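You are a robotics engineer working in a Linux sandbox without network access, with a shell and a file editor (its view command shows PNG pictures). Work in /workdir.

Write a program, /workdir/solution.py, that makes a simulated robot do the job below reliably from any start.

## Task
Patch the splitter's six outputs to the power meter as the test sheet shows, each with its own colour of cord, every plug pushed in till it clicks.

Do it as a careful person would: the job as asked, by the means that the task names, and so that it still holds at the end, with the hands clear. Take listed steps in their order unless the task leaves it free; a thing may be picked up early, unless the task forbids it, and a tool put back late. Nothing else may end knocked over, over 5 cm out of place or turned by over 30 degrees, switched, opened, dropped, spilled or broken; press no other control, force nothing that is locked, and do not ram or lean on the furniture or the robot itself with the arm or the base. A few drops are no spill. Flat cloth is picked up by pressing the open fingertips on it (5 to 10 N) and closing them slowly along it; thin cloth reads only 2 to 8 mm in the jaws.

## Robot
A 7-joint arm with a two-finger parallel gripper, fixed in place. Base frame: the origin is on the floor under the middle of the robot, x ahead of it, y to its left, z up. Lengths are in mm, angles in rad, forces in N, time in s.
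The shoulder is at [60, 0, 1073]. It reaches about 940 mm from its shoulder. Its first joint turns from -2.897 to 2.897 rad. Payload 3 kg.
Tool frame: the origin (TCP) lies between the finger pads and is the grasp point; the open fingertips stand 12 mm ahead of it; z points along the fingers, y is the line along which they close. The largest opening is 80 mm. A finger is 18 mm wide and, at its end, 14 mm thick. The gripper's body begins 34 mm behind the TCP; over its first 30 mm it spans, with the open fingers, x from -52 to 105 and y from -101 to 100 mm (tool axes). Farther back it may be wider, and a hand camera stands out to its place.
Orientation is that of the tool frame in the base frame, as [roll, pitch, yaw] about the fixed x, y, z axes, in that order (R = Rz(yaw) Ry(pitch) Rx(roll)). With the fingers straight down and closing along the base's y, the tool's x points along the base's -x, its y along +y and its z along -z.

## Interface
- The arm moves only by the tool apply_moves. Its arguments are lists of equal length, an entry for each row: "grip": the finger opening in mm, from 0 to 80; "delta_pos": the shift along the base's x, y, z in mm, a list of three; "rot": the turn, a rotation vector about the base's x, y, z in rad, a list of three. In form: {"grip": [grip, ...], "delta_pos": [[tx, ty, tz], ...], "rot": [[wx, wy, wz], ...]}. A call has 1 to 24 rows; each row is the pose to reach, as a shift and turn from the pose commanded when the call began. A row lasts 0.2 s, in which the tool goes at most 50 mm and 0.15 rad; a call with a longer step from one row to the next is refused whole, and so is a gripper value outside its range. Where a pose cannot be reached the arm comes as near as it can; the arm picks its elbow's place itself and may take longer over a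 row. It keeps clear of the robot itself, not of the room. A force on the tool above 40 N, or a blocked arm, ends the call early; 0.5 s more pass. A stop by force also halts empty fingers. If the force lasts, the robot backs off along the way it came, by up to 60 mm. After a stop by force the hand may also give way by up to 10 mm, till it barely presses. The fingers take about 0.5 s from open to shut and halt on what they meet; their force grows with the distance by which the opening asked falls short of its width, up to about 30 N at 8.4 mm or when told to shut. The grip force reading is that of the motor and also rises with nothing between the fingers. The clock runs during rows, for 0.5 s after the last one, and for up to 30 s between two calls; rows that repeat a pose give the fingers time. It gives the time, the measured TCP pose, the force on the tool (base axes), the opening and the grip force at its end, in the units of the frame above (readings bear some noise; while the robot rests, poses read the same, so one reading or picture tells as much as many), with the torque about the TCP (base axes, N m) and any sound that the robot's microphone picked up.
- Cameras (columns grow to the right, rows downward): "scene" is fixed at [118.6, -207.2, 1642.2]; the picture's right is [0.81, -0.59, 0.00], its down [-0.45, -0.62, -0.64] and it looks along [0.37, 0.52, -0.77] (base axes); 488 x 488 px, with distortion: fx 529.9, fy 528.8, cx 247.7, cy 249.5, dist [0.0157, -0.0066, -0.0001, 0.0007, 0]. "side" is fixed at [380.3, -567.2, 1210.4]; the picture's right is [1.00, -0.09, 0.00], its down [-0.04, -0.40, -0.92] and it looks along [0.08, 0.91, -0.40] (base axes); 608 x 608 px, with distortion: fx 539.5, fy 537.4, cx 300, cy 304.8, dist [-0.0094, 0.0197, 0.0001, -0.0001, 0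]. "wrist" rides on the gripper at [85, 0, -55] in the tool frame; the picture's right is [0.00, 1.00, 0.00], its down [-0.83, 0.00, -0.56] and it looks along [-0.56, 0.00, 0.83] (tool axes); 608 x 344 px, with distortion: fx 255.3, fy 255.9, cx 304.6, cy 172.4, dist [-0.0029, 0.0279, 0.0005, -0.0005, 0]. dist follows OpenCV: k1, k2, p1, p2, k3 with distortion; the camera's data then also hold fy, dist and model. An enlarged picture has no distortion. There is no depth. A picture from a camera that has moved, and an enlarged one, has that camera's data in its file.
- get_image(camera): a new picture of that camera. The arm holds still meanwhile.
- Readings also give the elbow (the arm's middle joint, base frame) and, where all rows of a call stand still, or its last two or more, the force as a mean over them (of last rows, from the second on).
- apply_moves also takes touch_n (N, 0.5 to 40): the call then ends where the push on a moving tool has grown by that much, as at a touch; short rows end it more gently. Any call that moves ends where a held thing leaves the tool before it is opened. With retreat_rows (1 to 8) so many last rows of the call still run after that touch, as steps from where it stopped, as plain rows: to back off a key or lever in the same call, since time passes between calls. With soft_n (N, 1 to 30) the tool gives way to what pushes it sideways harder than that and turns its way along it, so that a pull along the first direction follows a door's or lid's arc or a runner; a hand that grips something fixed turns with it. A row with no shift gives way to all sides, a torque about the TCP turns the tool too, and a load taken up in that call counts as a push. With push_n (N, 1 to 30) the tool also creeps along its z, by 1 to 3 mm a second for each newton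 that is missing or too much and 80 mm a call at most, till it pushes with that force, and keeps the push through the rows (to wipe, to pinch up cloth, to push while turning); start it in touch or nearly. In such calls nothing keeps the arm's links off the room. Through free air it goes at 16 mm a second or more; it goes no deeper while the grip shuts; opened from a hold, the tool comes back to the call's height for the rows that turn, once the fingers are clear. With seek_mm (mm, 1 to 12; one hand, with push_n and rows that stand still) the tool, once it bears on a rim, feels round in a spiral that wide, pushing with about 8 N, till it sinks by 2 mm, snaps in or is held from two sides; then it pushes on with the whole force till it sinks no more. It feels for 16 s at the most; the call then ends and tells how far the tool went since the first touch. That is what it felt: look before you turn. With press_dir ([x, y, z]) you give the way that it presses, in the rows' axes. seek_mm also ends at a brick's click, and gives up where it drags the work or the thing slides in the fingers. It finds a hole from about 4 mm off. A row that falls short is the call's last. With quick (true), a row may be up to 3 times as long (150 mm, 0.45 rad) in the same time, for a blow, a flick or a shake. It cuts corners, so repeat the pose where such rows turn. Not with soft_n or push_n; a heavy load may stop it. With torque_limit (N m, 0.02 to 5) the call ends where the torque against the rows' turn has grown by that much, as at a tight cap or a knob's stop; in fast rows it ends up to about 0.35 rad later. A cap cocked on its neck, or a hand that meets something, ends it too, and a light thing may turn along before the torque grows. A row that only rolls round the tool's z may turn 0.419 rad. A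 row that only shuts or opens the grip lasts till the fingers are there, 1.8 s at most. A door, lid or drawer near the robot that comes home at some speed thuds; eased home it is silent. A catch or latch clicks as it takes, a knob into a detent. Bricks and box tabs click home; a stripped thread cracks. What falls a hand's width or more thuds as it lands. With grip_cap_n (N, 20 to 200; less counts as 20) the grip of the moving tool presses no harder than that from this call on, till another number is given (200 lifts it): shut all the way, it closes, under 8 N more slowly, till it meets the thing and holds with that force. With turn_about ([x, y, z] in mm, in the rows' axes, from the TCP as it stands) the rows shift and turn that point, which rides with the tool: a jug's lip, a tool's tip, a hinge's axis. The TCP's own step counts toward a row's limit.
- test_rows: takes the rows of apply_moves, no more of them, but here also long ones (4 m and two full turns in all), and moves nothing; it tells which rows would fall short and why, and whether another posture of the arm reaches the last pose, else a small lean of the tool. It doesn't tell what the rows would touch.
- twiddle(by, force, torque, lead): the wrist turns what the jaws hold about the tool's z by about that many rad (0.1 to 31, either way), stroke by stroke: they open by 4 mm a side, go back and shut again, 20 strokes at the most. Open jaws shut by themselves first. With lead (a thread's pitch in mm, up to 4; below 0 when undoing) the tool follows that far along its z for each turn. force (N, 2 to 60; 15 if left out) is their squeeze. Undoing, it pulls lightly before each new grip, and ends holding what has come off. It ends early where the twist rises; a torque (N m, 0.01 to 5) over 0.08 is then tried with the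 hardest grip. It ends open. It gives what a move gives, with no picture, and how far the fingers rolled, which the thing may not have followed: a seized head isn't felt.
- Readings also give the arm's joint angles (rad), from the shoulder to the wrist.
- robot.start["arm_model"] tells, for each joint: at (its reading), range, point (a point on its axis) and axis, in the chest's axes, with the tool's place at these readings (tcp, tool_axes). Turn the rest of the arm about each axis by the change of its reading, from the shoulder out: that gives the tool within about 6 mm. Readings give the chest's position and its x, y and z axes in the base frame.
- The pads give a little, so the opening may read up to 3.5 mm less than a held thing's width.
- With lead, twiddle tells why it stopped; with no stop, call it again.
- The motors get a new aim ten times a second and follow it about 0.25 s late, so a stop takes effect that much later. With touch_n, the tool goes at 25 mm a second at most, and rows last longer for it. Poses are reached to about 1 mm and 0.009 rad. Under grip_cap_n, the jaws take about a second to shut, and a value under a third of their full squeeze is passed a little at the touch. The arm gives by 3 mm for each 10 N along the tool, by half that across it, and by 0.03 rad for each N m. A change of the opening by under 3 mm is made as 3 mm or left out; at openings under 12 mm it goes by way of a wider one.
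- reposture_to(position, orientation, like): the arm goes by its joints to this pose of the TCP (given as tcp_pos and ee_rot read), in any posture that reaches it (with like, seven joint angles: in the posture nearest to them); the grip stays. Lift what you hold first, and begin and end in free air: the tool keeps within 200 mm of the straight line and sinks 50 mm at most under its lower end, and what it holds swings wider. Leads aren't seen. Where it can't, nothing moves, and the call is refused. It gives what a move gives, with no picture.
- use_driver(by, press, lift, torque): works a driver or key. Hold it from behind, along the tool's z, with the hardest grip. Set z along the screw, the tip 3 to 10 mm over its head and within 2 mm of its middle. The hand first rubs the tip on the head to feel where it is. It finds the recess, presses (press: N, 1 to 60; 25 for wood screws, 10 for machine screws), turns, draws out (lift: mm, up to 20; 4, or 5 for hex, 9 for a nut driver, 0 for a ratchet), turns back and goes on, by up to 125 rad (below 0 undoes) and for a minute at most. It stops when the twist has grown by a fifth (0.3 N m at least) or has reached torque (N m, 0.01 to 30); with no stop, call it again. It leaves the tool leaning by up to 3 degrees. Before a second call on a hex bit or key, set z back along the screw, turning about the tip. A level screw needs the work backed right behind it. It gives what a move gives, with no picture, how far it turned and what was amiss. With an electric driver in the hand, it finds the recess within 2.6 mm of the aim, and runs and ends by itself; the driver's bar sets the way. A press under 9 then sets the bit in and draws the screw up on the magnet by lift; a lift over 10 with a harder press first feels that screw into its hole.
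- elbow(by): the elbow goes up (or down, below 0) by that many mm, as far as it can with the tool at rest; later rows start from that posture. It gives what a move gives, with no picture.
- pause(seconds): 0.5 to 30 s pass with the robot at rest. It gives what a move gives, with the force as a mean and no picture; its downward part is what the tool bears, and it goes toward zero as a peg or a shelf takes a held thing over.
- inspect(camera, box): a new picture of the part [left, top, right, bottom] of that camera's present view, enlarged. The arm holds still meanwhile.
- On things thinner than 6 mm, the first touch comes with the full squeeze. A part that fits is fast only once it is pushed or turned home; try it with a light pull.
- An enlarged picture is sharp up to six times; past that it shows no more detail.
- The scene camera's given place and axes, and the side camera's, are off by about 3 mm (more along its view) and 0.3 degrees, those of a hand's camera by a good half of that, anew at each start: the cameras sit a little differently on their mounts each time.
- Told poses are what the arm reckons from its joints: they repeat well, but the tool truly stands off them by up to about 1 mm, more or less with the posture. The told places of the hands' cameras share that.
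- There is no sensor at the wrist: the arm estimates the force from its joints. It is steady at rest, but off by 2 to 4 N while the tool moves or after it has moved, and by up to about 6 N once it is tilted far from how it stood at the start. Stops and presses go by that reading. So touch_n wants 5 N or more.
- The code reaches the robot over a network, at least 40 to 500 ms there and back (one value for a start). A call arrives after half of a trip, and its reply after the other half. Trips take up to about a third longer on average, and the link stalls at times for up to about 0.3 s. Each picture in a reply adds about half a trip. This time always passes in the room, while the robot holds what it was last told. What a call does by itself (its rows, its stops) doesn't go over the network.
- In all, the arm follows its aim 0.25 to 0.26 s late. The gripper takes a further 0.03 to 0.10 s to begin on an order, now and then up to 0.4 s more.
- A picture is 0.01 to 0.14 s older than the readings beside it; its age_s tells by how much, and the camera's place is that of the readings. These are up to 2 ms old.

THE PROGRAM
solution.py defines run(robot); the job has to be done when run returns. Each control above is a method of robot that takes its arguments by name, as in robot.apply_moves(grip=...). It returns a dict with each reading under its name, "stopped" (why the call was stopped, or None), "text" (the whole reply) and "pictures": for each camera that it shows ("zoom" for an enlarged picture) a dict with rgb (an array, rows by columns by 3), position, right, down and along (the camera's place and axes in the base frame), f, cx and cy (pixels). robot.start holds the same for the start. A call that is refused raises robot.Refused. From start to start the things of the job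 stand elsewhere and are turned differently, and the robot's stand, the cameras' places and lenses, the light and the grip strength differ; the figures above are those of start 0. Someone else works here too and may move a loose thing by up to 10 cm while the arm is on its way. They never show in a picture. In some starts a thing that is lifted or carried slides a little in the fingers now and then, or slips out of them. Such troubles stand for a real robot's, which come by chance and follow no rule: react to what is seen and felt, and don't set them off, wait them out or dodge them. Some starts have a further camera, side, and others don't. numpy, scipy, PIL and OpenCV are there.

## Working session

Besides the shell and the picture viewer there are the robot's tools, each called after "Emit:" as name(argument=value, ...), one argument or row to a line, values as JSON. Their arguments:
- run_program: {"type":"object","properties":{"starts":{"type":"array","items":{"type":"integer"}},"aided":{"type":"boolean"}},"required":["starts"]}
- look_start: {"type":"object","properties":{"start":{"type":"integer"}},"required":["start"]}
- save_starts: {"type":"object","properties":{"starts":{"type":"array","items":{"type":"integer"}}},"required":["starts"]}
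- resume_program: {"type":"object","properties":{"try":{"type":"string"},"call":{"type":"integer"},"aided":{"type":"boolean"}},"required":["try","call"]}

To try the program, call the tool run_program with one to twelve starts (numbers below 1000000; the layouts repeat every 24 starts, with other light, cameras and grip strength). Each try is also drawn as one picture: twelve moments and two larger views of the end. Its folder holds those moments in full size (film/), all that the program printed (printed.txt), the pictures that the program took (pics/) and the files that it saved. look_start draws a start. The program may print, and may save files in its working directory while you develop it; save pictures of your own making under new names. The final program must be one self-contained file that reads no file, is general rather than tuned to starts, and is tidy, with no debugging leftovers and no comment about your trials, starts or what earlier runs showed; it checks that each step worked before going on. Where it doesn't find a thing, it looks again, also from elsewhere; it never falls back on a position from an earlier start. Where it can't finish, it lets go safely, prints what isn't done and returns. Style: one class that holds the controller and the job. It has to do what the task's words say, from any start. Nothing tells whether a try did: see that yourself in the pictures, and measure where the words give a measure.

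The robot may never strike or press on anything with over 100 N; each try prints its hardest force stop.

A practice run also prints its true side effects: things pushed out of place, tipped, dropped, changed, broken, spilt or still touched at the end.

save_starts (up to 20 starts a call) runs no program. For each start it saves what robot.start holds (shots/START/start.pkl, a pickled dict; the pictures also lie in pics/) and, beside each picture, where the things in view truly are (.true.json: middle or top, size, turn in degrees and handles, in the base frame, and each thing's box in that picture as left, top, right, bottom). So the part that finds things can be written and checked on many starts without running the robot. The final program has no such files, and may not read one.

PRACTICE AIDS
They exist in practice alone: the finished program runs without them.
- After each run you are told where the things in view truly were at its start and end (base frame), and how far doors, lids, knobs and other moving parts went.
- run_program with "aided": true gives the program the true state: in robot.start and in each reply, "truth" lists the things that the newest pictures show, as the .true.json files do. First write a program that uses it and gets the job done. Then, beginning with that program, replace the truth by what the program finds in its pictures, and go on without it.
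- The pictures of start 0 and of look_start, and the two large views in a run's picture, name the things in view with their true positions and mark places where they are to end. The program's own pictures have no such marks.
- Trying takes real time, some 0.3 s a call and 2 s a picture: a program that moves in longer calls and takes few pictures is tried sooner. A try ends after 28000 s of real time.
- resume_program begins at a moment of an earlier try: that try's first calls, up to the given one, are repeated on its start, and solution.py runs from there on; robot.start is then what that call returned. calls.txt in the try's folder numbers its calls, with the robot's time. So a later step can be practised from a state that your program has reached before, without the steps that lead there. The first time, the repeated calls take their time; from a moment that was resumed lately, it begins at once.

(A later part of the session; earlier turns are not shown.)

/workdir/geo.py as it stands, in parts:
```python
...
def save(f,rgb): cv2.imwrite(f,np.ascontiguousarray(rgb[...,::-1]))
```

View /tmp/e278.png

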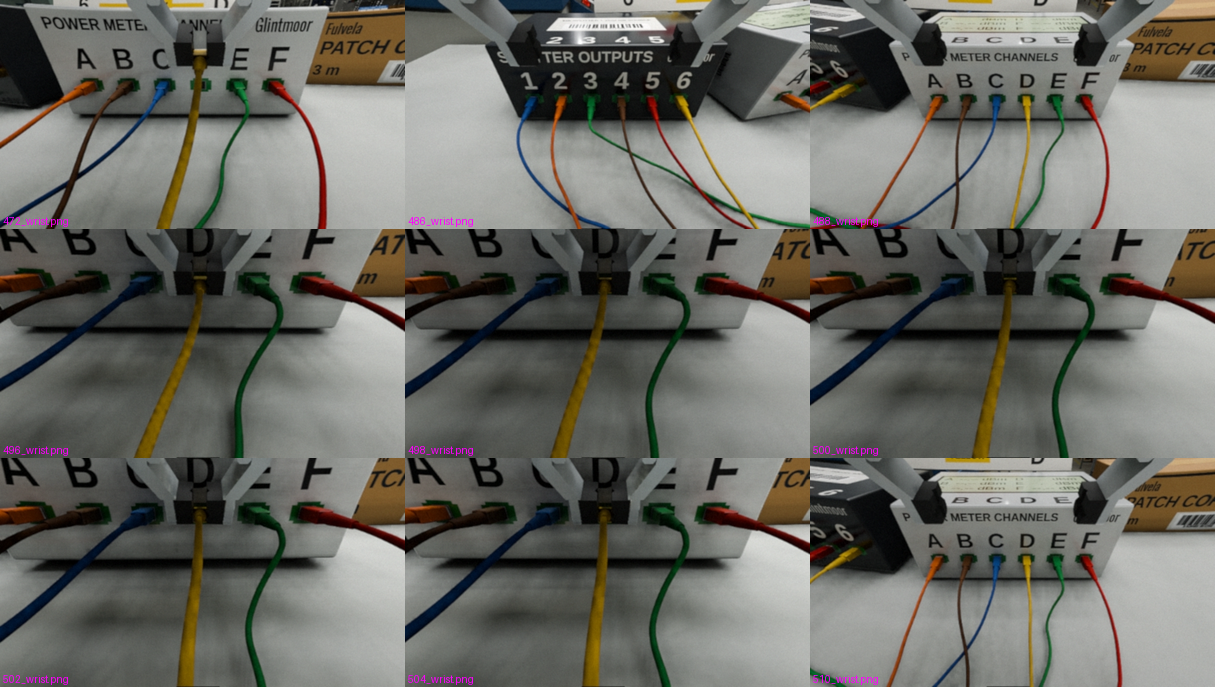

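Emit:
run_program(
  starts=[288,289,290,291,292,293,294,295,296,297,298,299],
)

```text
start 288: the program ran to its end; ended at 1095 s after 618 calls; force stops 1, the hardest at 40 N; side effects: none; picture: runs/089_start288/film.png
truly, at the start (base frame, mm): blue patch cord middle [435.0, 427.0, 742.0]; blue plug middle [436.0, 725.0, 744.0], turned 0.0 degrees; blue plug middle [437.0, 129.0, 744.0], turned -180.0 degrees; orange patch cord middle [374.0, 309.0, 742.0]; orange plug middle [352.0, 603.0, 744.0], turned 2.0 degrees; orange plug middle [388.0, 18.0, 744.0], turned -173.0 degrees; green patch cord middle [562.0, 391.0, 742.0]; green plug middle [592.0, 688.0, 744.0], turned -6.0 degrees; green plug middle [533.0, 94.0, 744.0], turned 174.0 degrees; brown patch cord middle [445.0, 264.0, 743.0]; brown plug middle [331.0, 525.0, 746.0], turned 45.0 degrees; brown plug middle [477.0, -28.0, 744.0], turned -176.0 degrees; red patch cord middle [586.0, 235.0, 742.0]; red plug middle [592.0, 533.0, 744.0], turned -1.0 degrees; red plug middle [581.0, -63.0, 744.0], turned 179.0 degrees; yellow patch cord middle [346.0, 433.0, 742.0]
truly, at the end (base frame, mm): blue patch cord middle [483.0, 428.0, 756.0]; blue plug middle [619.0, 623.0, 783.0], turned -89.0 degrees; blue plug middle [595.0, 262.0, 782.0], turned -100.0 degrees; orange patch cord middle [468.0, 480.0, 756.0]; orange plug middle [619.0, 586.0, 782.0], turned -91.0 degrees; orange plug middle [608.0, 337.0, 783.0], turned -100.0 degrees; green patch cord middle [483.0, 385.0, 752.0]; green plug middle [619.0, 548.0, 782.0], turned -92.0 degrees; green plug middle [582.0, 187.0, 782.0], turned -99.0 degrees; brown patch cord middle [479.0, 355.0, 756.0]; brown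 plug middle [618.0, 510.0, 782.0], turned -91.0 degrees; brown plug middle [601.0, 299.0, 782.0], turned -99.0 degrees; red patch cord middle [463.0, 331.0, 754.0]; red plug middle [617.0, 472.0, 781.0], turned -91.0 degrees; red plug middle [576.0, 150.0, 782.0], turned -101.0 degrees; yellow patch cord middle [495.0, 404.0, 758.0]
sheet: 1 blue C, 2 orange A, 3 green E, 4 brown B, 5 red F, 6 yellow D
the red plug at output 5 clicked in
the yellow plug at output 6 clicked in
the brown plug at output 4 clicked in
the red plug at channel F clicked in
the green plug at output 3 clicked in
the orange plug at output 2 clicked in
the blue plug at channel C clicked in
the green plug at channel E clicked in
the yellow plug at channel D clicked in
the orange plug at channel A clicked in
the blue plug at output 1 clicked in
the brown plug at channel B clicked in
all twelve plugs are seated

start 289: the program ran to its end; ended at 753 s after 394 calls; force stops 0; side effects: none; picture: runs/089_start289/film.png
truly, at the start (base frame, mm): blue patch cord middle [486.0, 446.0, 742.0]; blue plug middle [472.0, 744.0, 744.0], turned 3.0 degrees; blue plug middle [504.0, 149.0, 744.0], turned -177.0 degrees; orange patch cord middle [358.0, 189.0, 742.0]; orange plug middle [350.0, 488.0, 744.0], turned 1.0 degrees; orange plug middle [362.0, -109.0, 744.0], turned -179.0 degrees; green patch cord middle [451.0, 318.0, 742.0]; green plug middle [488.0, 612.0, 745.0], turned -12.0 degrees; green plug middle [405.0, 24.0, 744.0], turned 172.0 degrees; brown patch cord middle [443.0, 275.0, 742.0]; brown plug middle [392.0, 565.0, 744.0], turned 10.0 degrees; brown plug middle [496.0, -17.0, 744.0], turned -169.0 degrees; red patch cord middle [494.0, 382.0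, 742.0]; red plug middle [539.0, 675.0, 744.0], turned -8.0 degrees; red plug middle [454.0, 89.0, 745.0], turned 172.0 degrees; yellow patch cord middle [310.0, 280.0, 742.0]
truly, at the end (base frame, mm): blue patch cord middle [417.0, 394.0, 754.0]; blue plug middle [533.0, 560.0, 782.0], turned -90.0 degrees; blue plug middle [533.0, 190.0, 782.0], turned -87.0 degrees; orange patch cord middle [403.0, 348.0, 755.0]; orange plug middle [534.0, 522.0, 782.0], turned -89.0 degrees; orange plug middle [529.0, 266.0, 782.0], turned -87.0 degrees; green patch cord middle [413.0, 307.0, 755.0]; green plug middle [533.0, 484.0, 782.0], turned -90.0 degrees; green plug middle [536.0, 114.0, 782.0], turned -87.0 degrees; brown patch cord middle [401.0, 297.0, 756.0]; brown plug middle [533.0, 446.0, 782.0], turned -90.0 degrees; brown plug middle [531.0, 228.0, 782.0], turned -86.0 degrees; red patch cord middle [437.0, 281.0, 754.0]; red plug middle [534.0, 408.0, 782.0], turned -90.0 degrees; red plug middle [538.0, 76.0, 782.0], turned -87.0 degrees; yellow patch cord middle [387.0, 251.0, 756.0]
sheet: 1 blue C, 2 orange A, 3 green E, 4 brown B, 5 red F, 6 yellow D
the blue plug at channel C clicked in
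the red plug at output 5 clicked in
the orange plug at output 2 clicked in
the red plug at channel F clicked in
the brown plug at output 4 clicked in
the green plug at output 3 clicked in
the green plug at channel E clicked in
the brown plug at channel B clicked in
the yellow plug at output 6 clicked in
the orange plug at channel A clicked in
the blue plug at output 1 clicked in
the yellow plug at channel D clicked in
all twelve plugs are seated

start 290: the program ran to its end; ended at 914 s after 482 calls; force stops 0; side effects: none; picture: runs/089_start290/film.png
truly, at the start (base frame, mm): blue patch cord middle [622.0, 192.0, 742.0]; blue plug middle [666.0, 487.0, 744.0], turned -8.0 degrees; blue plug middle [579.0, -104.0, 744.0], turned 172.0 degrees; orange patch cord middle [442.0, 110.0, 742.0]; orange plug middle [443.0, 408.0, 744.0], turned 0.0 degrees; orange plug middle [442.0, -188.0, 744.0], turned 180.0 degrees; green patch cord middle [630.0, 170.0, 742.0]; green plug middle [619.0, 465.0, 744.0], turned 1.0 degrees; green plug middle [635.0, -126.0, 744.0], turned -178.0 degrees; brown patch cord middle [539.0, 182.0, 742.0]; brown plug middle [561.0, 479.0, 744.0], turned -4.0 degrees; brown plug middle [517.0, -115.0, 744.0], turned 176.0 degrees; red patch cord middle [696.0, 57.0, 742.0]; red plug middle [660.0, 353.0, 744.0], turned 6.0 degrees; red plug middle [735.0, -239.0, 744.0], turned -173.0 degrees; yellow patch cord middle [470.0, 72.0, 742.0]
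truly, at the end (base frame, mm): blue patch cord middle [573.0, 143.0, 754.0]; blue plug middle [674.0, 350.0, 782.0], turned -87.0 degrees; blue plug middle [697.0, -56.0, 782.0], turned -83.0 degrees; orange patch cord middle [543.0, 145.0, 757.0]; orange plug middle [674.0, 312.0, 782.0], turned -87.0 degrees; orange plug middle [689.0, 20.0, 782.0], turned -83.0 degrees; green patch cord middle [585.0, 70.0, 753.0]; green plug middle [676.0, 274.0, 782.0], turned -87.0 degrees; green plug middle [707.0, -131.0, 782.0], turned -83.0 degrees; brown patch cord middle [552.0, 127.0, 754.0]; brown plug middle [679.0, 236.0, 782.0], turned -86.0 degrees; brown plug middle [694.0, -18.0, 782.0], turned -83.0 degrees; red patch cord middle [572.0, -4.0, 754.0]; red plug middle [679.0, 198.0, 782.0], turned -87.0 degrees; red plug middle [711.0, -169.0, 782.0], turned -83.0 degrees; yellow patch cord middle [551.0, 49.0, 756.0]
sheet: 1 blue C, 2 orange A, 3 green E, 4 brown B, 5 red F, 6 yellow D
the green plug at channel E clicked in
the red plug at output 5 clicked in
the red plug at channel F clicked in
the blue plug at channel C clicked in
the brown plug at channel B clicked in
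the green plug at output 3 clicked in
the orange plug at channel A clicked in
the yellow plug at output 6 clicked in
the blue plug at output 1 clicked in
the yellow plug at channel D clicked in
the brown plug at output 4 clicked in
the orange plug at output 2 clicked in
all twelve plugs are seated

start 291: the program ran to its end; ended at 783 s after 431 calls; force stops 0; side effects: none; picture: runs/089_start291/film.png
truly, at the start (base frame, mm): blue patch cord middle [513.0, 310.0, 742.0]; blue plug middle [568.0, 603.0, 744.0], turned -11.0 degrees; blue plug middle [458.0, 17.0, 745.0], turned 169.0 degrees; orange patch cord middle [405.0, 152.0, 742.0]; orange plug middle [398.0, 450.0, 744.0], turned 1.0 degrees; orange plug middle [413.0, -146.0, 744.0], turned -179.0 degrees; green patch cord middle [580.0, 354.0, 742.0]; green plug middle [624.0, 649.0, 744.0], turned -9.0 degrees; green plug middle [535.0, 59.0, 744.0], turned 171.0 degrees; brown patch cord middle [441.0, 240.0, 742.0]; brown plug middle [442.0, 539.0, 744.0], turned 0.0 degrees; brown plug middle [439.0, -58.0, 744.0], turned 180.0 degrees; red patch cord middle [474.0, 204.0, 742.0]; red plug middle [479.0, 502.0, 744.0], turned -1.0 degrees; red plug middle [470.0, -94.0, 744.0], turned 179.0 degrees; yellow patch cord middle [323.0, 204.0, 742.0]
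truly, at the end (base frame, mm): blue patch cord middle [480.0, 339.0, 755.0]; blue plug middle [600.0, 529.0, 782.0], turned -90.0 degrees; blue plug middle [605.0, 154.0, 782.0], turned -89.0 degrees; orange patch cord middle [478.0, 327.0, 755.0]; orange plug middle [600.0, 491.0, 782.0], turned -90.0 degrees; orange plug middle [605.0, 230.0, 782.0], turned -89.0 degrees; green patch cord middle [482.0, 276.0, 755.0]; green plug middle [600.0, 453.0, 782.0], turned -90.0 degrees; green plug middle [606.0, 78.0, 782.0], turned -90.0 degrees; brown patch cord middle [458.0, 286.0, 756.0]; brown plug middle [599.0, 415.0, 782.0], turned -90.0 degrees; brown plug middle [605.0, 192.0, 782.0], turned -89.0 degrees; red patch cord middle [472.0, 216.0, 755.0]; red plug middle [601.0, 377.0, 782.0], turned -90.0 degrees; red plug middle [607.0, 40.0, 781.0], turned -89.0 degrees; yellow patch cord middle [455.0, 223.0, 756.0]
sheet: 1 blue C, 2 orange A, 3 green E, 4 brown B, 5 red F, 6 yellow D
the orange plug at output 2 clicked in
the green plug at channel E clicked in
the blue plug at output 1 clicked in
the red plug at output 5 was pressed home
the green plug at output 3 clicked in
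the brown plug at output 4 clicked in
the blue plug at channel C clicked in
the yellow plug at output 6 clicked in
the orange plug at channel A clicked in
the brown plug at channel B clicked in
the red plug at channel F clicked in
the yellow plug at channel D clicked in
all twelve plugs are seated

start 292: the program ran to its end; ended at 1196 s after 571 calls; force stops 1, the hardest at 40 N; side effects: none; picture: runs/089_start292/film.png
truly, at the start (base frame, mm): blue patch cord middle [430.0, 370.0, 742.0]; blue plug middle [418.0, 668.0, 744.0], turned 2.0 degrees; blue plug middle [442.0, 72.0, 744.0], turned -178.0 degrees; orange patch cord middle [328.0, 275.0, 742.0]; orange plug middle [313.0, 573.0, 744.0], turned 3.0 degrees; orange plug middle [344.0, -23.0, 744.0], turned -177.0 degrees; green patch cord middle [559.0, 355.0, 742.0]; green plug middle [602.0, 650.0, 744.0], turned -8.0 degrees; green plug middle [514.0, 60.0, 744.0], turned 173.0 degrees; brown patch cord middle [401.0, 265.0, 742.0]; brown plug middle [360.0, 560.0, 744.0], turned 8.0 degrees; brown plug middle [441.0, -31.0, 744.0], turned -172.0 degrees; red patch cord middle [518.0, 209.0, 742.0]; red plug middle [480.0, 505.0, 744.0], turned 8.0 degrees; red plug middle [563.0, -86.0, 744.0], turned -172.0 degrees; yellow patch cord middle [352.0, 394.0, 742.0]
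truly, at the end (base frame, mm): blue patch cord middle [447.0, 363.0, 753.0]; blue plug middle [579.0, 545.0, 782.0], turned -92.0 degrees; blue plug middle [557.0, 187.0, 782.0], turned -93.0 degrees; orange patch cord middle [446.0, 421.0, 753.0]; orange plug middle [578.0, 507.0, 782.0], turned -93.0 degrees; orange plug middle [560.0, 263.0, 782.0], turned -92.0 degrees; green patch cord middle [447.0, 320.0, 754.0]; green plug middle [576.0, 470.0, 782.0], turned -93.0 degrees; green plug middle [555.0, 111.0, 782.0], turned -93.0 degrees; brown patch cord middle [423.0, 304.0, 756.0]; brown plug middle [574.0, 431.0, 782.0], turned -92.0 degrees; brown plug middle [560.0, 225.0, 782.0], turned -92.0 degrees; red patch cord middle [429.0, 234.0, 754.0]; red plug middle [572.0, 394.0, 782.0], turned -93.0 degrees; red plug middle [553.0, 73.0, 782.0], turned -92.0 degrees; yellow patch cord middle [418.0, 278.0, 756.0]
sheet: 1 blue C, 2 orange A, 3 green E, 4 brown B, 5 red F, 6 yellow D
the orange plug at output 2 clicked in
the red plug at output 5 clicked in
the green plug at channel E clicked in
the blue plug at channel C clicked in
the orange plug at channel A clicked in
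the yellow plug at channel D clicked in
the green plug at output 3 clicked in
the brown plug at output 4 clicked in
the red plug at channel F clicked in
the brown plug at channel B clicked in
the blue plug at output 1 clicked in
the yellow plug at output 6 clicked in
all twelve plugs are seated

start 293: the program ran to its end; ended at 1592 s after 735 calls; force stops 1, the hardest at 40 N; side effects: none; picture: runs/089_start293/film.png
truly, at the start (base frame, mm): blue patch cord middle [559.0, 362.0, 742.0]; blue plug middle [592.0, 655.0, 744.0], turned 3.0 degrees; blue plug middle [581.0, 71.0, 744.0], turned -160.0 degrees; orange patch cord middle [384.0, 214.0, 742.0]; orange plug middle [361.0, 512.0, 744.0], turned 4.0 degrees; orange plug middle [407.0, -83.0, 744.0], turned -176.0 degrees; green patch cord middle [588.0, 336.0, 742.0]; green plug middle [551.0, 628.0, 744.0], turned 8.0 degrees; green plug middle [601.0, 42.0, 744.0], turned -177.0 degrees; brown patch cord middle [462.0, 305.0, 742.0]; brown plug middle [461.0, 603.0, 744.0], turned 0.0 degrees; brown plug middle [464.0, 7.0, 744.0], turned -180.0 degrees; red patch cord middle [497.0, 226.0, 742.0]; red plug middle [488.0, 524.0, 744.0], turned 2.0 degrees; red plug middle [511.0, -70.0, 744.0], turned -179.0 degrees; yellow patch cord middle [413.0, 297.0, 742.0]
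truly, at the end (base frame, mm): blue patch cord middle [494.0, 317.0, 756.0]; blue plug middle [595.0, 523.0, 782.0], turned -81.0 degrees; blue plug middle [632.0, 144.0, 782.0], turned -86.0 degrees; orange patch cord middle [490.0, 298.0, 755.0]; orange plug middle [600.0, 485.0, 782.0], turned -82.0 degrees; orange plug middle [626.0, 220.0, 782.0], turned -85.0 degrees; green patch cord middle [506.0, 257.0, 752.0]; green plug middle [606.0, 448.0, 782.0], turned -82.0 degrees; green plug middle [638.0, 68.0, 782.0], turned -86.0 degrees; brown patch cord middle [476.0, 275.0, 754.0]; brown plug middle [611.0, 410.0, 783.0], turned -81.0 degrees; brown plug middle [630.0, 182.0, 782.0], turned -85.0 degrees; red patch cord middle [514.0, 153.0, 756.0]; red plug middle [617.0, 373.0, 782.0], turned 99.0 degrees; red plug middle [641.0, 30.0, 782.0], turned 95.0 degrees; yellow patch cord middle [485.0, 239.0, 757.0]
sheet: 1 blue C, 2 orange A, 3 green E, 4 brown B, 5 red F, 6 yellow D
the blue plug at output 1 clicked in
the blue plug at channel C clicked in
the green plug at channel E clicked in
the red plug at output 5 clicked in
the brown plug at channel B clicked in
the red plug at channel F clicked in
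the yellow plug at channel D clicked in
the orange plug at output 2 clicked in
the green plug at output 3 clicked in
the brown plug at output 4 was pressed home
the yellow plug at output 6 clicked in
the orange plug at channel A clicked in
all twelve plugs are seated

start 294: the program ran to its end; ended at 776 s after 413 calls; force stops 0; side effects: none; picture: runs/089_start294/film.png
truly, at the start (base frame, mm): blue patch cord middle [579.0, -79.0, 742.0]; blue plug middle [788.0, 129.0, 745.0], turned -45.0 degrees; blue plug middle [368.0, -286.0, 744.0], turned 127.0 degrees; orange patch cord middle [417.0, -76.0, 742.0]; orange plug middle [639.0, 124.0, 744.0], turned -48.0 degrees; orange plug middle [196.0, -276.0, 744.0], turned 132.0 degrees; green patch cord middle [693.0, -93.0, 742.0]; green plug middle [907.0, 114.0, 744.0], turned -46.0 degrees; green plug middle [478.0, -300.0, 744.0], turned 134.0 degrees; brown patch cord middle [465.0, -122.0, 743.0]; brown plug middle [673.0, 90.0, 744.0], turned -42.0 degrees; brown plug middle [285.0, -356.0, 744.0], turned 139.0 degrees; red patch cord middle [520.0, -136.0, 742.0]; red plug middle [761.0, 38.0, 744.0], turned -55.0 degrees; red plug middle [277.0, -307.0, 744.0], turned 128.0 degrees; yellow patch cord middle [634.0, 6.0, 742.0]
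truly, at the end (base frame, mm): blue patch cord middle [572.0, -59.0, 752.0]; blue plug middle [790.0, -25.0, 782.0], turned -132.0 degrees; blue plug middle [543.0, -272.0, 782.0], turned -143.0 degrees; orange patch cord middle [558.0, -82.0, 758.0]; orange plug middle [765.0, -54.0, 782.0], turned -132.0 degrees; orange plug middle [604.0, -226.0, 783.0], turned -143.0 degrees; green patch cord middle [547.0, -91.0, 753.0]; green plug middle [740.0, -82.0, 782.0], turned -133.0 degrees; green plug middle [482.0, -317.0, 782.0], turned -143.0 degrees; brown patch cord middle [521.0, -119.0, 754.0]; brown plug middle [714.0, -109.0, 782.0], turned -132.0 degrees; brown plug middle [573.0, -248.0, 782.0], turned -142.0 degrees; red patch cord middle [498.0, -125.0, 753.0]; red plug middle [688.0, -138.0, 782.0], turned -133.0 degrees; red plug middle [453.0, -340.0, 782.0], turned -144.0 degrees; yellow patch cord middle [574.0, -102.0, 758.0]
sheet: 1 blue C, 2 orange A, 3 green E, 4 brown B, 5 red F, 6 yellow D
the green plug at channel E clicked in
the green plug at output 3 clicked in
the yellow plug at channel D clicked in
the red plug at output 5 clicked in
the blue plug at channel C clicked in
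the brown plug at output 4 clicked in
the orange plug at output 2 clicked in
the blue plug at output 1 clicked in
the red plug at channel F clicked in
the brown plug at channel B clicked in
the yellow plug at output 6 was pressed home
the orange plug at channel A clicked in
all twelve plugs are seated

start 295: the program ran to its end; ended at 893 s after 483 calls; force stops 0; side effects: none; picture: runs/089_start295/film.png
truly, at the start (base frame, mm): blue patch cord middle [650.0, 341.0, 742.0]; blue plug middle [655.0, 638.0, 744.0], turned 0.0 degrees; blue plug middle [651.0, 44.0, 744.0], turned 175.0 degrees; orange patch cord middle [454.0, 66.0, 742.0]; orange plug middle [450.0, 364.0, 744.0], turned 1.0 degrees; orange plug middle [458.0, -232.0, 744.0], turned -179.0 degrees; green patch cord middle [659.0, 268.0, 742.0]; green plug middle [694.0, 563.0, 744.0], turned -7.0 degrees; green plug middle [623.0, -28.0, 744.0], turned 173.0 degrees; brown patch cord middle [547.0, 140.0, 742.0]; brown plug middle [534.0, 437.0, 744.0], turned 2.0 degrees; brown plug middle [560.0, -156.0, 744.0], turned -180.0 degrees; red patch cord middle [574.0, 214.0, 742.0]; red plug middle [575.0, 504.0, 744.0], turned -9.0 degrees; red plug middle [580.0, -80.0, 744.0], turned -179.0 degrees; yellow patch cord middle [581.0, 220.0, 742.0]
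truly, at the end (base frame, mm): blue patch cord middle [560.0, 302.0, 754.0]; blue plug middle [685.0, 465.0, 782.0], turned -93.0 degrees; blue plug middle [675.0, 97.0, 782.0], turned -93.0 degrees; orange patch cord middle [552.0, 255.0, 756.0]; orange plug middle [684.0, 426.0, 782.0], turned -92.0 degrees; orange plug middle [677.0, 173.0, 782.0], turned -92.0 degrees; green patch cord middle [559.0, 207.0, 753.0]; green plug middle [682.0, 389.0, 782.0], turned -93.0 degrees; green plug middle [672.0, 21.0, 782.0], turned -92.0 degrees; brown patch cord middle [537.0, 220.0, 755.0]; brown plug middle [680.0, 351.0, 782.0], turned -93.0 degrees; brown plug middle [676.0, 135.0, 781.0], turned -92.0 degrees; red patch cord middle [540.0, 165.0, 755.0]; red plug middle [678.0, 313.0, 782.0], turned -92.0 degrees; red plug middle [670.0, -17.0, 782.0], turned -93.0 degrees; yellow patch cord middle [537.0, 204.0, 754.0]
sheet: 1 blue C, 2 orange A, 3 green E, 4 brown B, 5 red F, 6 yellow D
the green plug at channel E was pressed home
the yellow plug at output 6 clicked in
the blue plug at channel C clicked in
the orange plug at output 2 clicked in
the green plug at output 3 clicked in
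the brown plug at output 4 clicked in
the red plug at channel F clicked in
the red plug at output 5 clicked in
the brown plug at channel B clicked in
the yellow plug at channel D clicked in
the blue plug at output 1 clicked in
the orange plug at channel A clicked in
all twelve plugs are seated

start 296: the program ran to its end; ended at 835 s after 428 calls; force stops 1, the hardest at 40 N; side effects: none; picture: runs/089_start296/film.png
truly, at the start (base frame, mm): blue patch cord middle [550.0, 370.0, 742.0]; blue plug middle [586.0, 666.0, 744.0], turned -7.0 degrees; blue plug middle [513.0, 74.0, 744.0], turned 173.0 degrees; orange patch cord middle [417.0, 191.0, 742.0]; orange plug middle [386.0, 485.0, 744.0], turned 5.0 degrees; orange plug middle [442.0, -103.0, 744.0], turned -174.0 degrees; green patch cord middle [593.0, 330.0, 742.0]; green plug middle [617.0, 627.0, 744.0], turned -5.0 degrees; green plug middle [568.0, 33.0, 744.0], turned 175.0 degrees; brown patch cord middle [471.0, 240.0, 743.0]; brown plug middle [475.0, 526.0, 744.0], turned -17.0 degrees; brown plug middle [484.0, -51.0, 744.0], turned -179.0 degrees; red patch cord middle [475.0, 152.0, 742.0]; red plug middle [485.0, 447.0, 744.0], turned -4.0 degrees; red plug middle [471.0, -143.0, 744.0], turned 179.0 degrees; yellow patch cord middle [424.0, 316.0, 742.0]
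truly, at the end (base frame, mm): blue patch cord middle [482.0, 336.0, 754.0]; blue plug middle [605.0, 512.0, 782.0], turned -83.0 degrees; blue plug middle [622.0, 162.0, 782.0], turned -95.0 degrees; orange patch cord middle [506.0, 294.0, 758.0]; orange plug middle [611.0, 474.0, 782.0], turned -83.0 degrees; orange plug middle [629.0, 237.0, 782.0], turned -94.0 degrees; green patch cord middle [488.0, 278.0, 753.0]; green plug middle [615.0, 437.0, 782.0], turned -83.0 degrees; green plug middle [616.0, 86.0, 782.0], turned -95.0 degrees; brown patch cord middle [493.0, 282.0, 757.0]; brown plug middle [619.0, 399.0, 782.0], turned -83.0 degrees; brown plug middle [626.0, 199.0, 782.0], turned -94.0 degrees; red patch cord middle [491.0, 192.0, 755.0]; red plug middle [623.0, 361.0, 782.0], turned -83.0 degrees; red plug middle [613.0, 48.0, 782.0], turned -95.0 degrees; yellow patch cord middle [476.0, 244.0, 756.0]
sheet: 1 blue C, 2 orange A, 3 green E, 4 brown B, 5 red F, 6 yellow D
the blue plug at channel C clicked in
the green plug at output 3 clicked in
the green plug at channel E clicked in
the orange plug at output 2 clicked in
the red plug at output 5 clicked in
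the brown plug at output 4 clicked in
the blue plug at output 1 clicked in
the yellow plug at channel D clicked in
the brown plug at channel B clicked in
the orange plug at channel A clicked in
the yellow plug at output 6 clicked in
the red plug at channel F clicked in
all twelve plugs are seated

start 297: the program ran to its end; ended at 2749 s after 1398 calls; force stops 1, the hardest at 40 N; side effects: none; picture: runs/089_start297/film.png
truly, at the start (base frame, mm): blue patch cord middle [385.0, 372.0, 743.0]; blue plug middle [231.0, 625.0, 744.0], turned 34.0 degrees; blue plug middle [540.0, 118.0, 744.0], turned -148.0 degrees; orange patch cord middle [423.0, 386.0, 742.0]; orange plug middle [195.0, 577.0, 744.0], turned 49.0 degrees; orange plug middle [654.0, 199.0, 744.0], turned -130.0 degrees; green patch cord middle [402.0, 566.0, 742.0]; green plug middle [197.0, 783.0, 744.0], turned 43.0 degrees; green plug middle [606.0, 348.0, 744.0], turned -137.0 degrees; brown patch cord middle [334.0, 494.0, 742.0]; brown plug middle [120.0, 701.0, 745.0], turned 45.0 degrees; brown plug middle [549.0, 289.0, 745.0], turned -134.0 degrees; red patch cord middle [484.0, 455.0, 742.0]; red plug middle [278.0, 671.0, 744.0], turned 44.0 degrees; red plug middle [690.0, 239.0, 744.0], turned -136.0 degrees; yellow patch cord middle [262.0, 527.0, 742.0]
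truly, at the end (base frame, mm): blue patch cord middle [332.0, 540.0, 765.0]; blue plug middle [274.0, 747.0, 782.0], turned -48.0 degrees; blue plug middle [520.0, 467.0, 782.0], turned -51.0 degrees; orange patch cord middle [341.0, 519.0, 758.0]; orange plug middle [299.0, 718.0, 782.0], turned -48.0 degrees; orange plug middle [471.0, 525.0, 782.0], turned -51.0 degrees; green patch cord middle [346.0, 506.0, 755.0]; green plug middle [324.0, 691.0, 782.0], turned 131.0 degrees; green plug middle [565.0, 406.0, 782.0], turned -52.0 degrees; brown patch cord middle [298.0, 524.0, 757.0]; brown plug middle [350.0, 662.0, 782.0], turned -49.0 degrees; brown plug middle [496.0, 496.0, 782.0], turned -51.0 degrees; red patch cord middle [383.0, 478.0, 753.0]; red plug middle [374.0, 633.0, 781.0], turned -50.0 degrees; red plug middle [590.0, 378.0, 782.0], turned -53.0 degrees; yellow patch cord middle [360.0, 498.0, 755.0]
sheet: 1 blue C, 2 orange A, 3 green E, 4 brown B, 5 red F, 6 yellow D
the red plug at output 5 clicked in
the blue plug at output 1 clicked in
the orange plug at output 2 clicked in
the yellow plug at channel D clicked in
the brown plug at channel B clicked in
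the green plug at channel E clicked in
the blue plug at channel C clicked in
the orange plug at channel A clicked in
the red plug at channel F clicked in
the brown plug at output 4 clicked in
the yellow plug at output 6 was pressed home
the green plug at output 3 clicked in
the blue plug at channel C clicked in
the yellow plug at output 6 was pressed home
all twelve plugs are seated

start 298: the program ran to its end; ended at 814 s after 421 calls; force stops 0; side effects: none; picture: runs/089_start298/film.png
truly, at the start (base frame, mm): blue patch cord middle [481.0, 466.0, 742.0]; blue plug middle [498.0, 758.0, 744.0], turned -1.0 degrees; blue plug middle [455.0, 178.0, 744.0], turned -173.0 degrees; orange patch cord middle [437.0, 241.0, 742.0]; orange plug middle [399.0, 537.0, 744.0], turned 7.0 degrees; orange plug middle [475.0, -55.0, 744.0], turned -173.0 degrees; green patch cord middle [558.0, 307.0, 742.0]; green plug middle [569.0, 605.0, 744.0], turned -2.0 degrees; green plug middle [547.0, 9.0, 744.0], turned 178.0 degrees; brown patch cord middle [539.0, 415.0, 742.0]; brown plug middle [534.0, 714.0, 744.0], turned 2.0 degrees; brown plug middle [541.0, 117.0, 744.0], turned -176.0 degrees; red patch cord middle [487.0, 345.0, 743.0]; red plug middle [491.0, 642.0, 745.0], turned 1.0 degrees; red plug middle [479.0, 49.0, 744.0], turned -174.0 degrees; yellow patch cord middle [358.0, 352.0, 742.0]
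truly, at the end (base frame, mm): blue patch cord middle [500.0, 439.0, 752.0]; blue plug middle [603.0, 627.0, 782.0], turned -92.0 degrees; blue plug middle [605.0, 250.0, 782.0], turned -90.0 degrees; orange patch cord middle [470.0, 418.0, 756.0]; orange plug middle [602.0, 589.0, 782.0], turned -92.0 degrees; orange plug middle [605.0, 325.0, 782.0], turned -88.0 degrees; green patch cord middle [492.0, 340.0, 754.0]; green plug middle [600.0, 551.0, 782.0], turned -92.0 degrees; green plug middle [606.0, 173.0, 782.0], turned -89.0 degrees; brown patch cord middle [486.0, 413.0, 756.0]; brown plug middle [598.0, 513.0, 782.0], turned -93.0 degrees; brown plug middle [605.0, 287.0, 782.0], turned -89.0 degrees; red patch cord middle [490.0, 340.0, 758.0]; red plug middle [597.0, 475.0, 782.0], turned -93.0 degrees; red plug middle [608.0, 135.0, 782.0], turned -90.0 degrees; yellow patch cord middle [454.0, 321.0, 756.0]
sheet: 1 blue C, 2 orange A, 3 green E, 4 brown B, 5 red F, 6 yellow D
the green plug at output 3 clicked in
the orange plug at output 2 clicked in
the blue plug at channel C clicked in
the brown plug at channel B clicked in
the red plug at output 5 clicked in
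the brown plug at output 4 clicked in
the green plug at channel E clicked in
the orange plug at channel A clicked in
the red plug at channel F clicked in
the yellow plug at output 6 clicked in
the yellow plug at channel D clicked in
the blue plug at output 1 clicked in
all twelve plugs are seated

start 299: the program ran to its end; ended at 1201 s after 628 calls; force stops 1, the hardest at 41 N; side effects: none; picture: runs/089_start299/film.png
truly, at the start (base frame, mm): blue patch cord middle [684.0, -138.0, 742.0]; blue plug middle [894.0, 73.0, 744.0], turned -45.0 degrees; blue plug middle [477.0, -353.0, 744.0], turned 137.0 degrees; orange patch cord middle [527.0, -76.0, 742.0]; orange plug middle [746.0, 120.0, 744.0], turned -44.0 degrees; orange plug middle [322.0, -288.0, 744.0], turned 133.0 degrees; green patch cord middle [696.0, -246.0, 742.0]; green plug middle [917.0, -45.0, 744.0], turned -48.0 degrees; green plug middle [476.0, -446.0, 744.0], turned 132.0 degrees; brown patch cord middle [542.0, -256.0, 742.0]; brown plug middle [726.0, -21.0, 744.0], turned -38.0 degrees; brown plug middle [361.0, -492.0, 744.0], turned 142.0 degrees; red patch cord middle [549.0, -322.0, 742.0]; red plug middle [790.0, -147.0, 744.0], turned -55.0 degrees; red plug middle [304.0, -492.0, 744.0], turned 126.0 degrees; yellow patch cord middle [516.0, -126.0, 742.0]
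truly, at the end (base frame, mm): blue patch cord middle [681.0, -128.0, 755.0]; blue plug middle [883.0, -113.0, 783.0], turned -133.0 degrees; blue plug middle [632.0, -352.0, 782.0], turned -142.0 degrees; orange patch cord middle [658.0, -138.0, 756.0]; orange plug middle [857.0, -141.0, 782.0], turned -133.0 degrees; orange plug middle [693.0, -306.0, 782.0], turned -142.0 degrees; green patch cord middle [639.0, -180.0, 753.0]; green plug middle [832.0, -169.0, 782.0], turned -134.0 degrees; green plug middle [573.0, -399.0, 782.0], turned -142.0 degrees; brown patch cord middle [606.0, -201.0, 755.0]; brown plug middle [805.0, -197.0, 782.0], turned -133.0 degrees; brown plug middle [662.0, -329.0, 782.0], turned -142.0 degrees; red patch cord middle [596.0, -294.0, 754.0]; red plug middle [778.0, -224.0, 781.0], turned -132.0 degrees; red plug middle [543.0, -423.0, 782.0], turned -142.0 degrees; yellow patch cord middle [583.0, -199.0, 756.0]
sheet: 1 blue C, 2 orange A, 3 green E, 4 brown B, 5 red F, 6 yellow D
the green plug at channel E clicked in
the red plug at output 5 clicked in
the brown plug at output 4 clicked in
the blue plug at channel C clicked in
the green plug at output 3 clicked in
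the yellow plug at output 6 clicked in
the orange plug at output 2 clicked in
the orange plug at channel A clicked in
the red plug at channel F clicked in
the brown plug at channel B clicked in
the yellow plug at channel D clicked in
the blue plug at output 1 clicked in
all twelve plugs are seated
```

```bash
cd /workdir; cmp solution.py runs/089_start299/solution.py && cmp solution.py final_v10.py && echo same; grep -n "DBG\|open(\|truth\|pickle\|import " solution.py; grep -n "print(" solution.py; cat > /tmp/m.py <<'EOF'
import glob,os,json
import numpy as np
from PIL import Image, ImageDraw
for part,starts in enumerate((range(288,294),range(294,300))):
    W,H=608,230
    im=Image.new('RGB',(2*W,6*H))
    d=ImageDraw.Draw(im)
    for r,s in enumerate(starts):
        ps=sorted(glob.glob(f'runs/089_start{s}/pics/*_wrist.png'),key=lambda p:int(os.path.basename(p).split('_')[0]))[-2:]
        for c,p in enumerate(ps):
            a=Image.open(p).convert('RGB').crop((104,110,504,261)).rotate(180).resize((W,H),Image.LANCZOS)
            im.paste(a,(c*W,r*H)); d.text((c*W+3,r*H+H-14),str(s),fill=(255,0,255))
    im.save(f'/tmp/ends{part+2}.png')
EOF
python3 /tmp/m.py
```

```text
same
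6:from collections import Counter
7:from types import SimpleNamespace
9:import cv2
10:import numpy as np
11:from scipy.ndimage import map_coordinates, median_filter
12:from scipy.optimize import linear_sum_assignment, minimize
13:from scipy.spatial.transform import Rotation
703:                    print('sheet:', ', '.join(f'{output + 1} {colour} {"ABCDEF"[channel]}'
1525:                print(f'{self.name(colour, end)} clicked in')
1567:            print(f'{self.name(*key)} was pressed home')
1853:            print('stopped:', trouble)
1861:        print('not done: ' + ', '.join(undone) if undone else 'all twelve plugs are seated')
```

View /tmp/ends2.png

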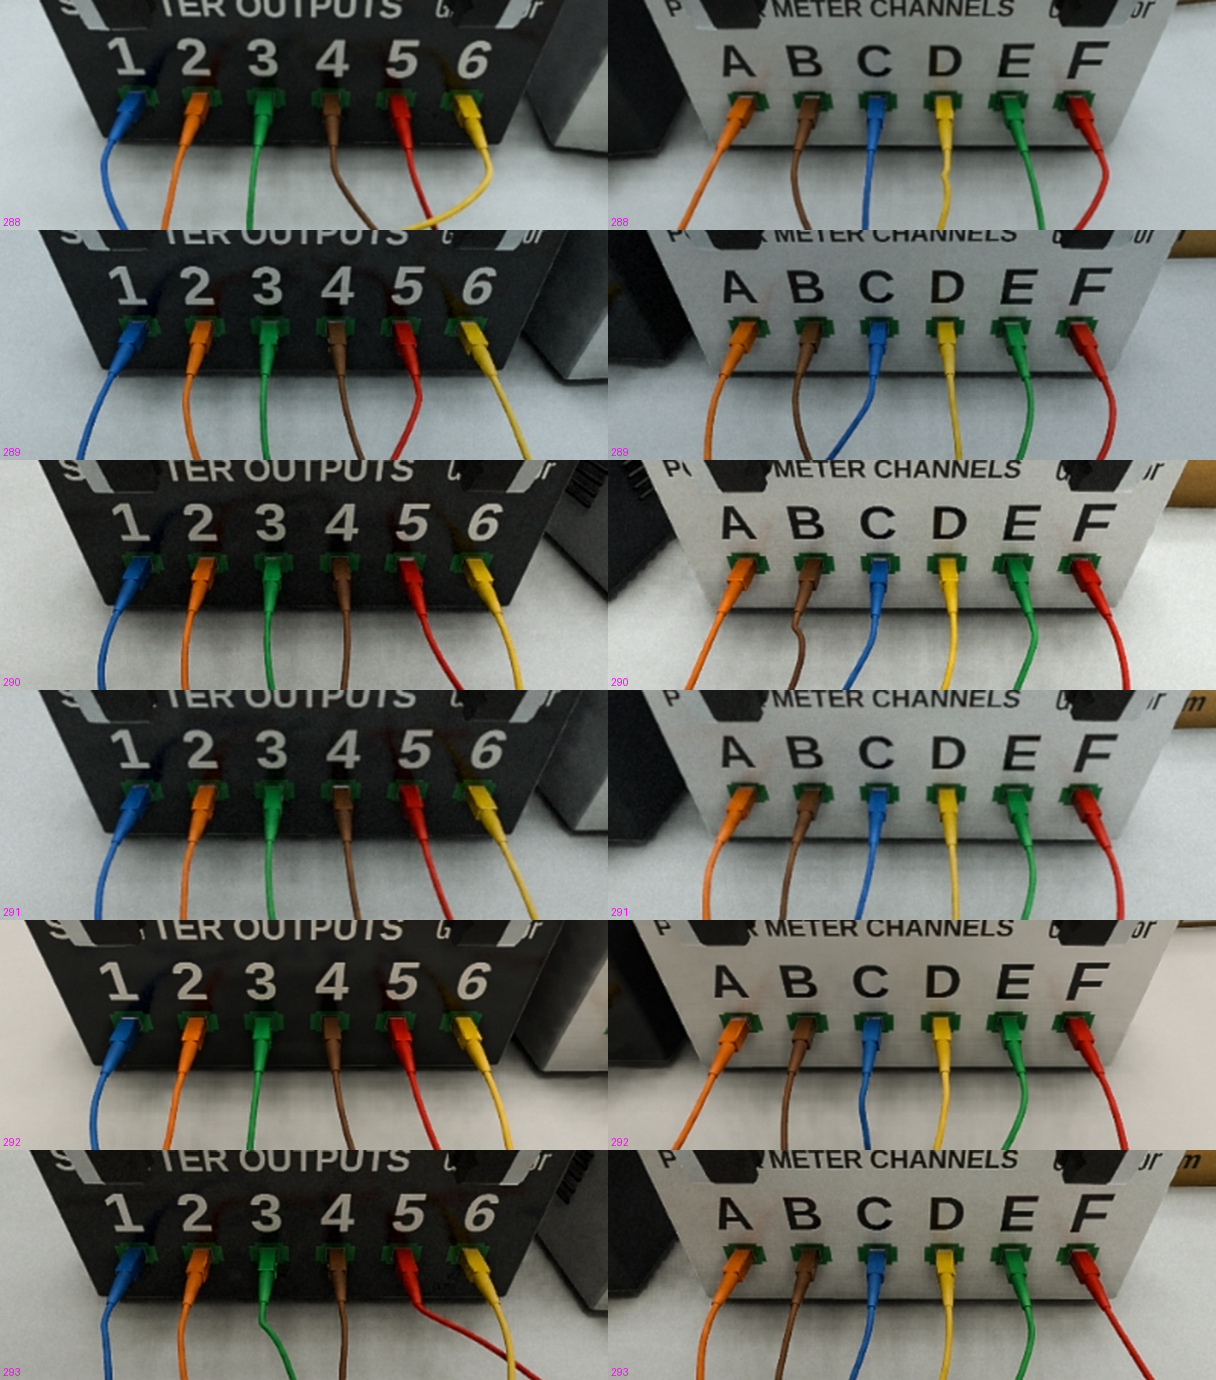

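View /tmp/ends3.png

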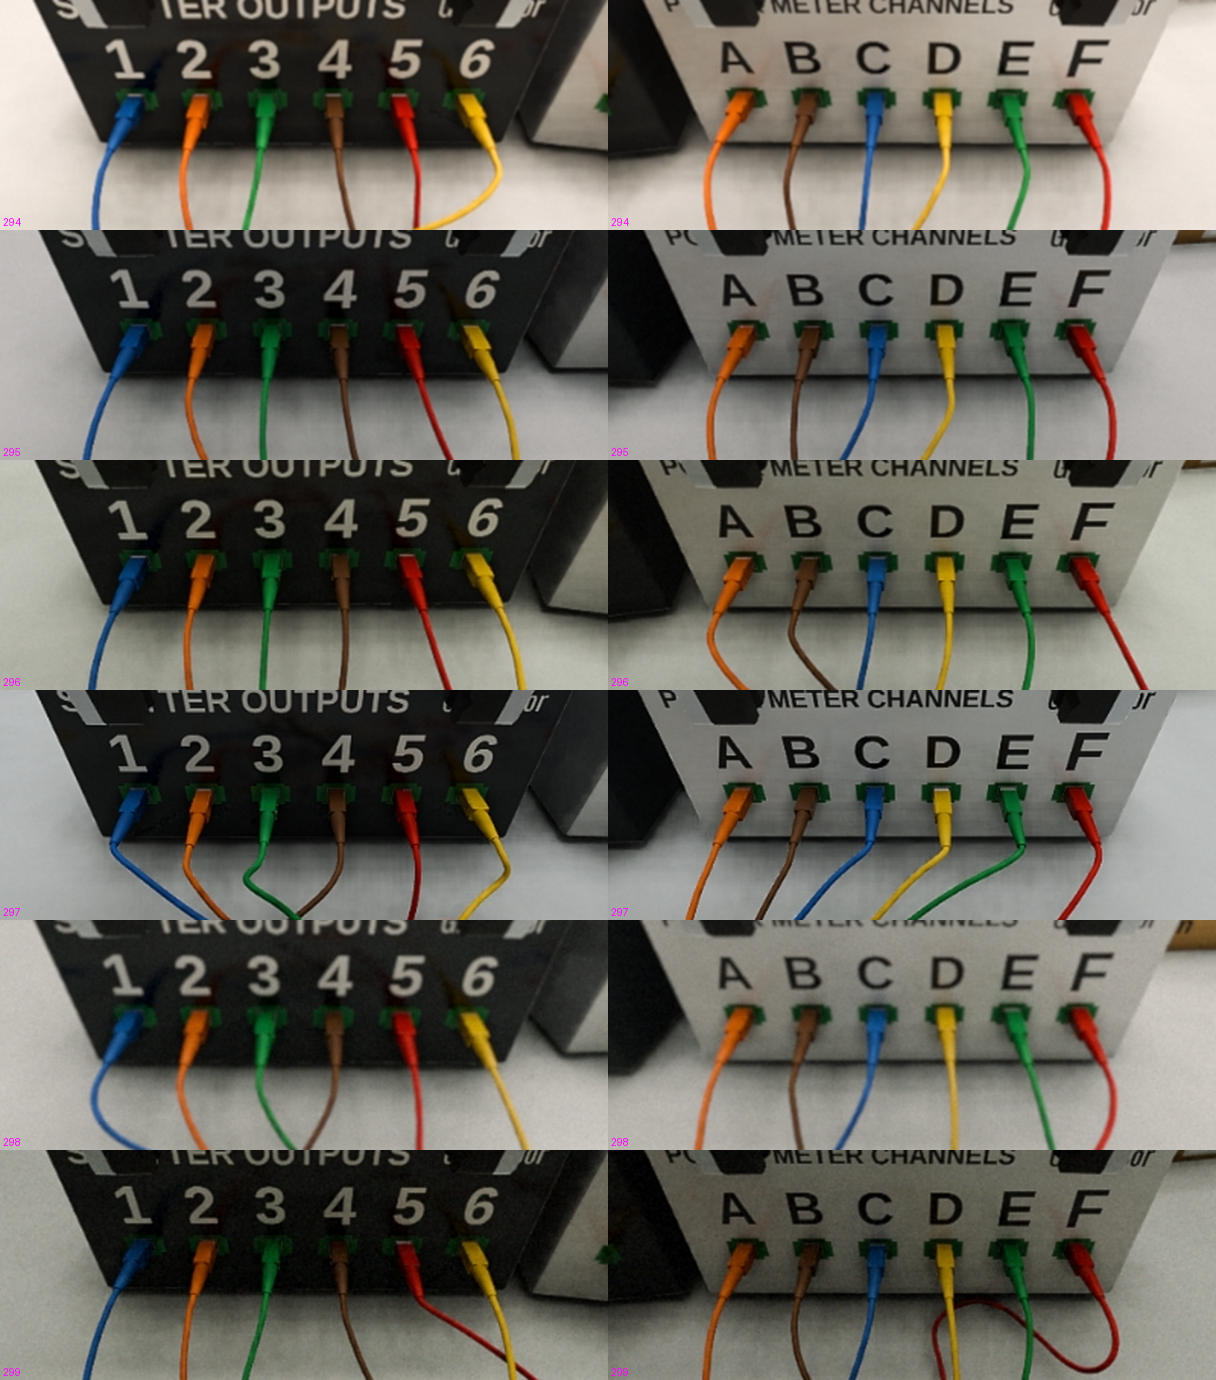

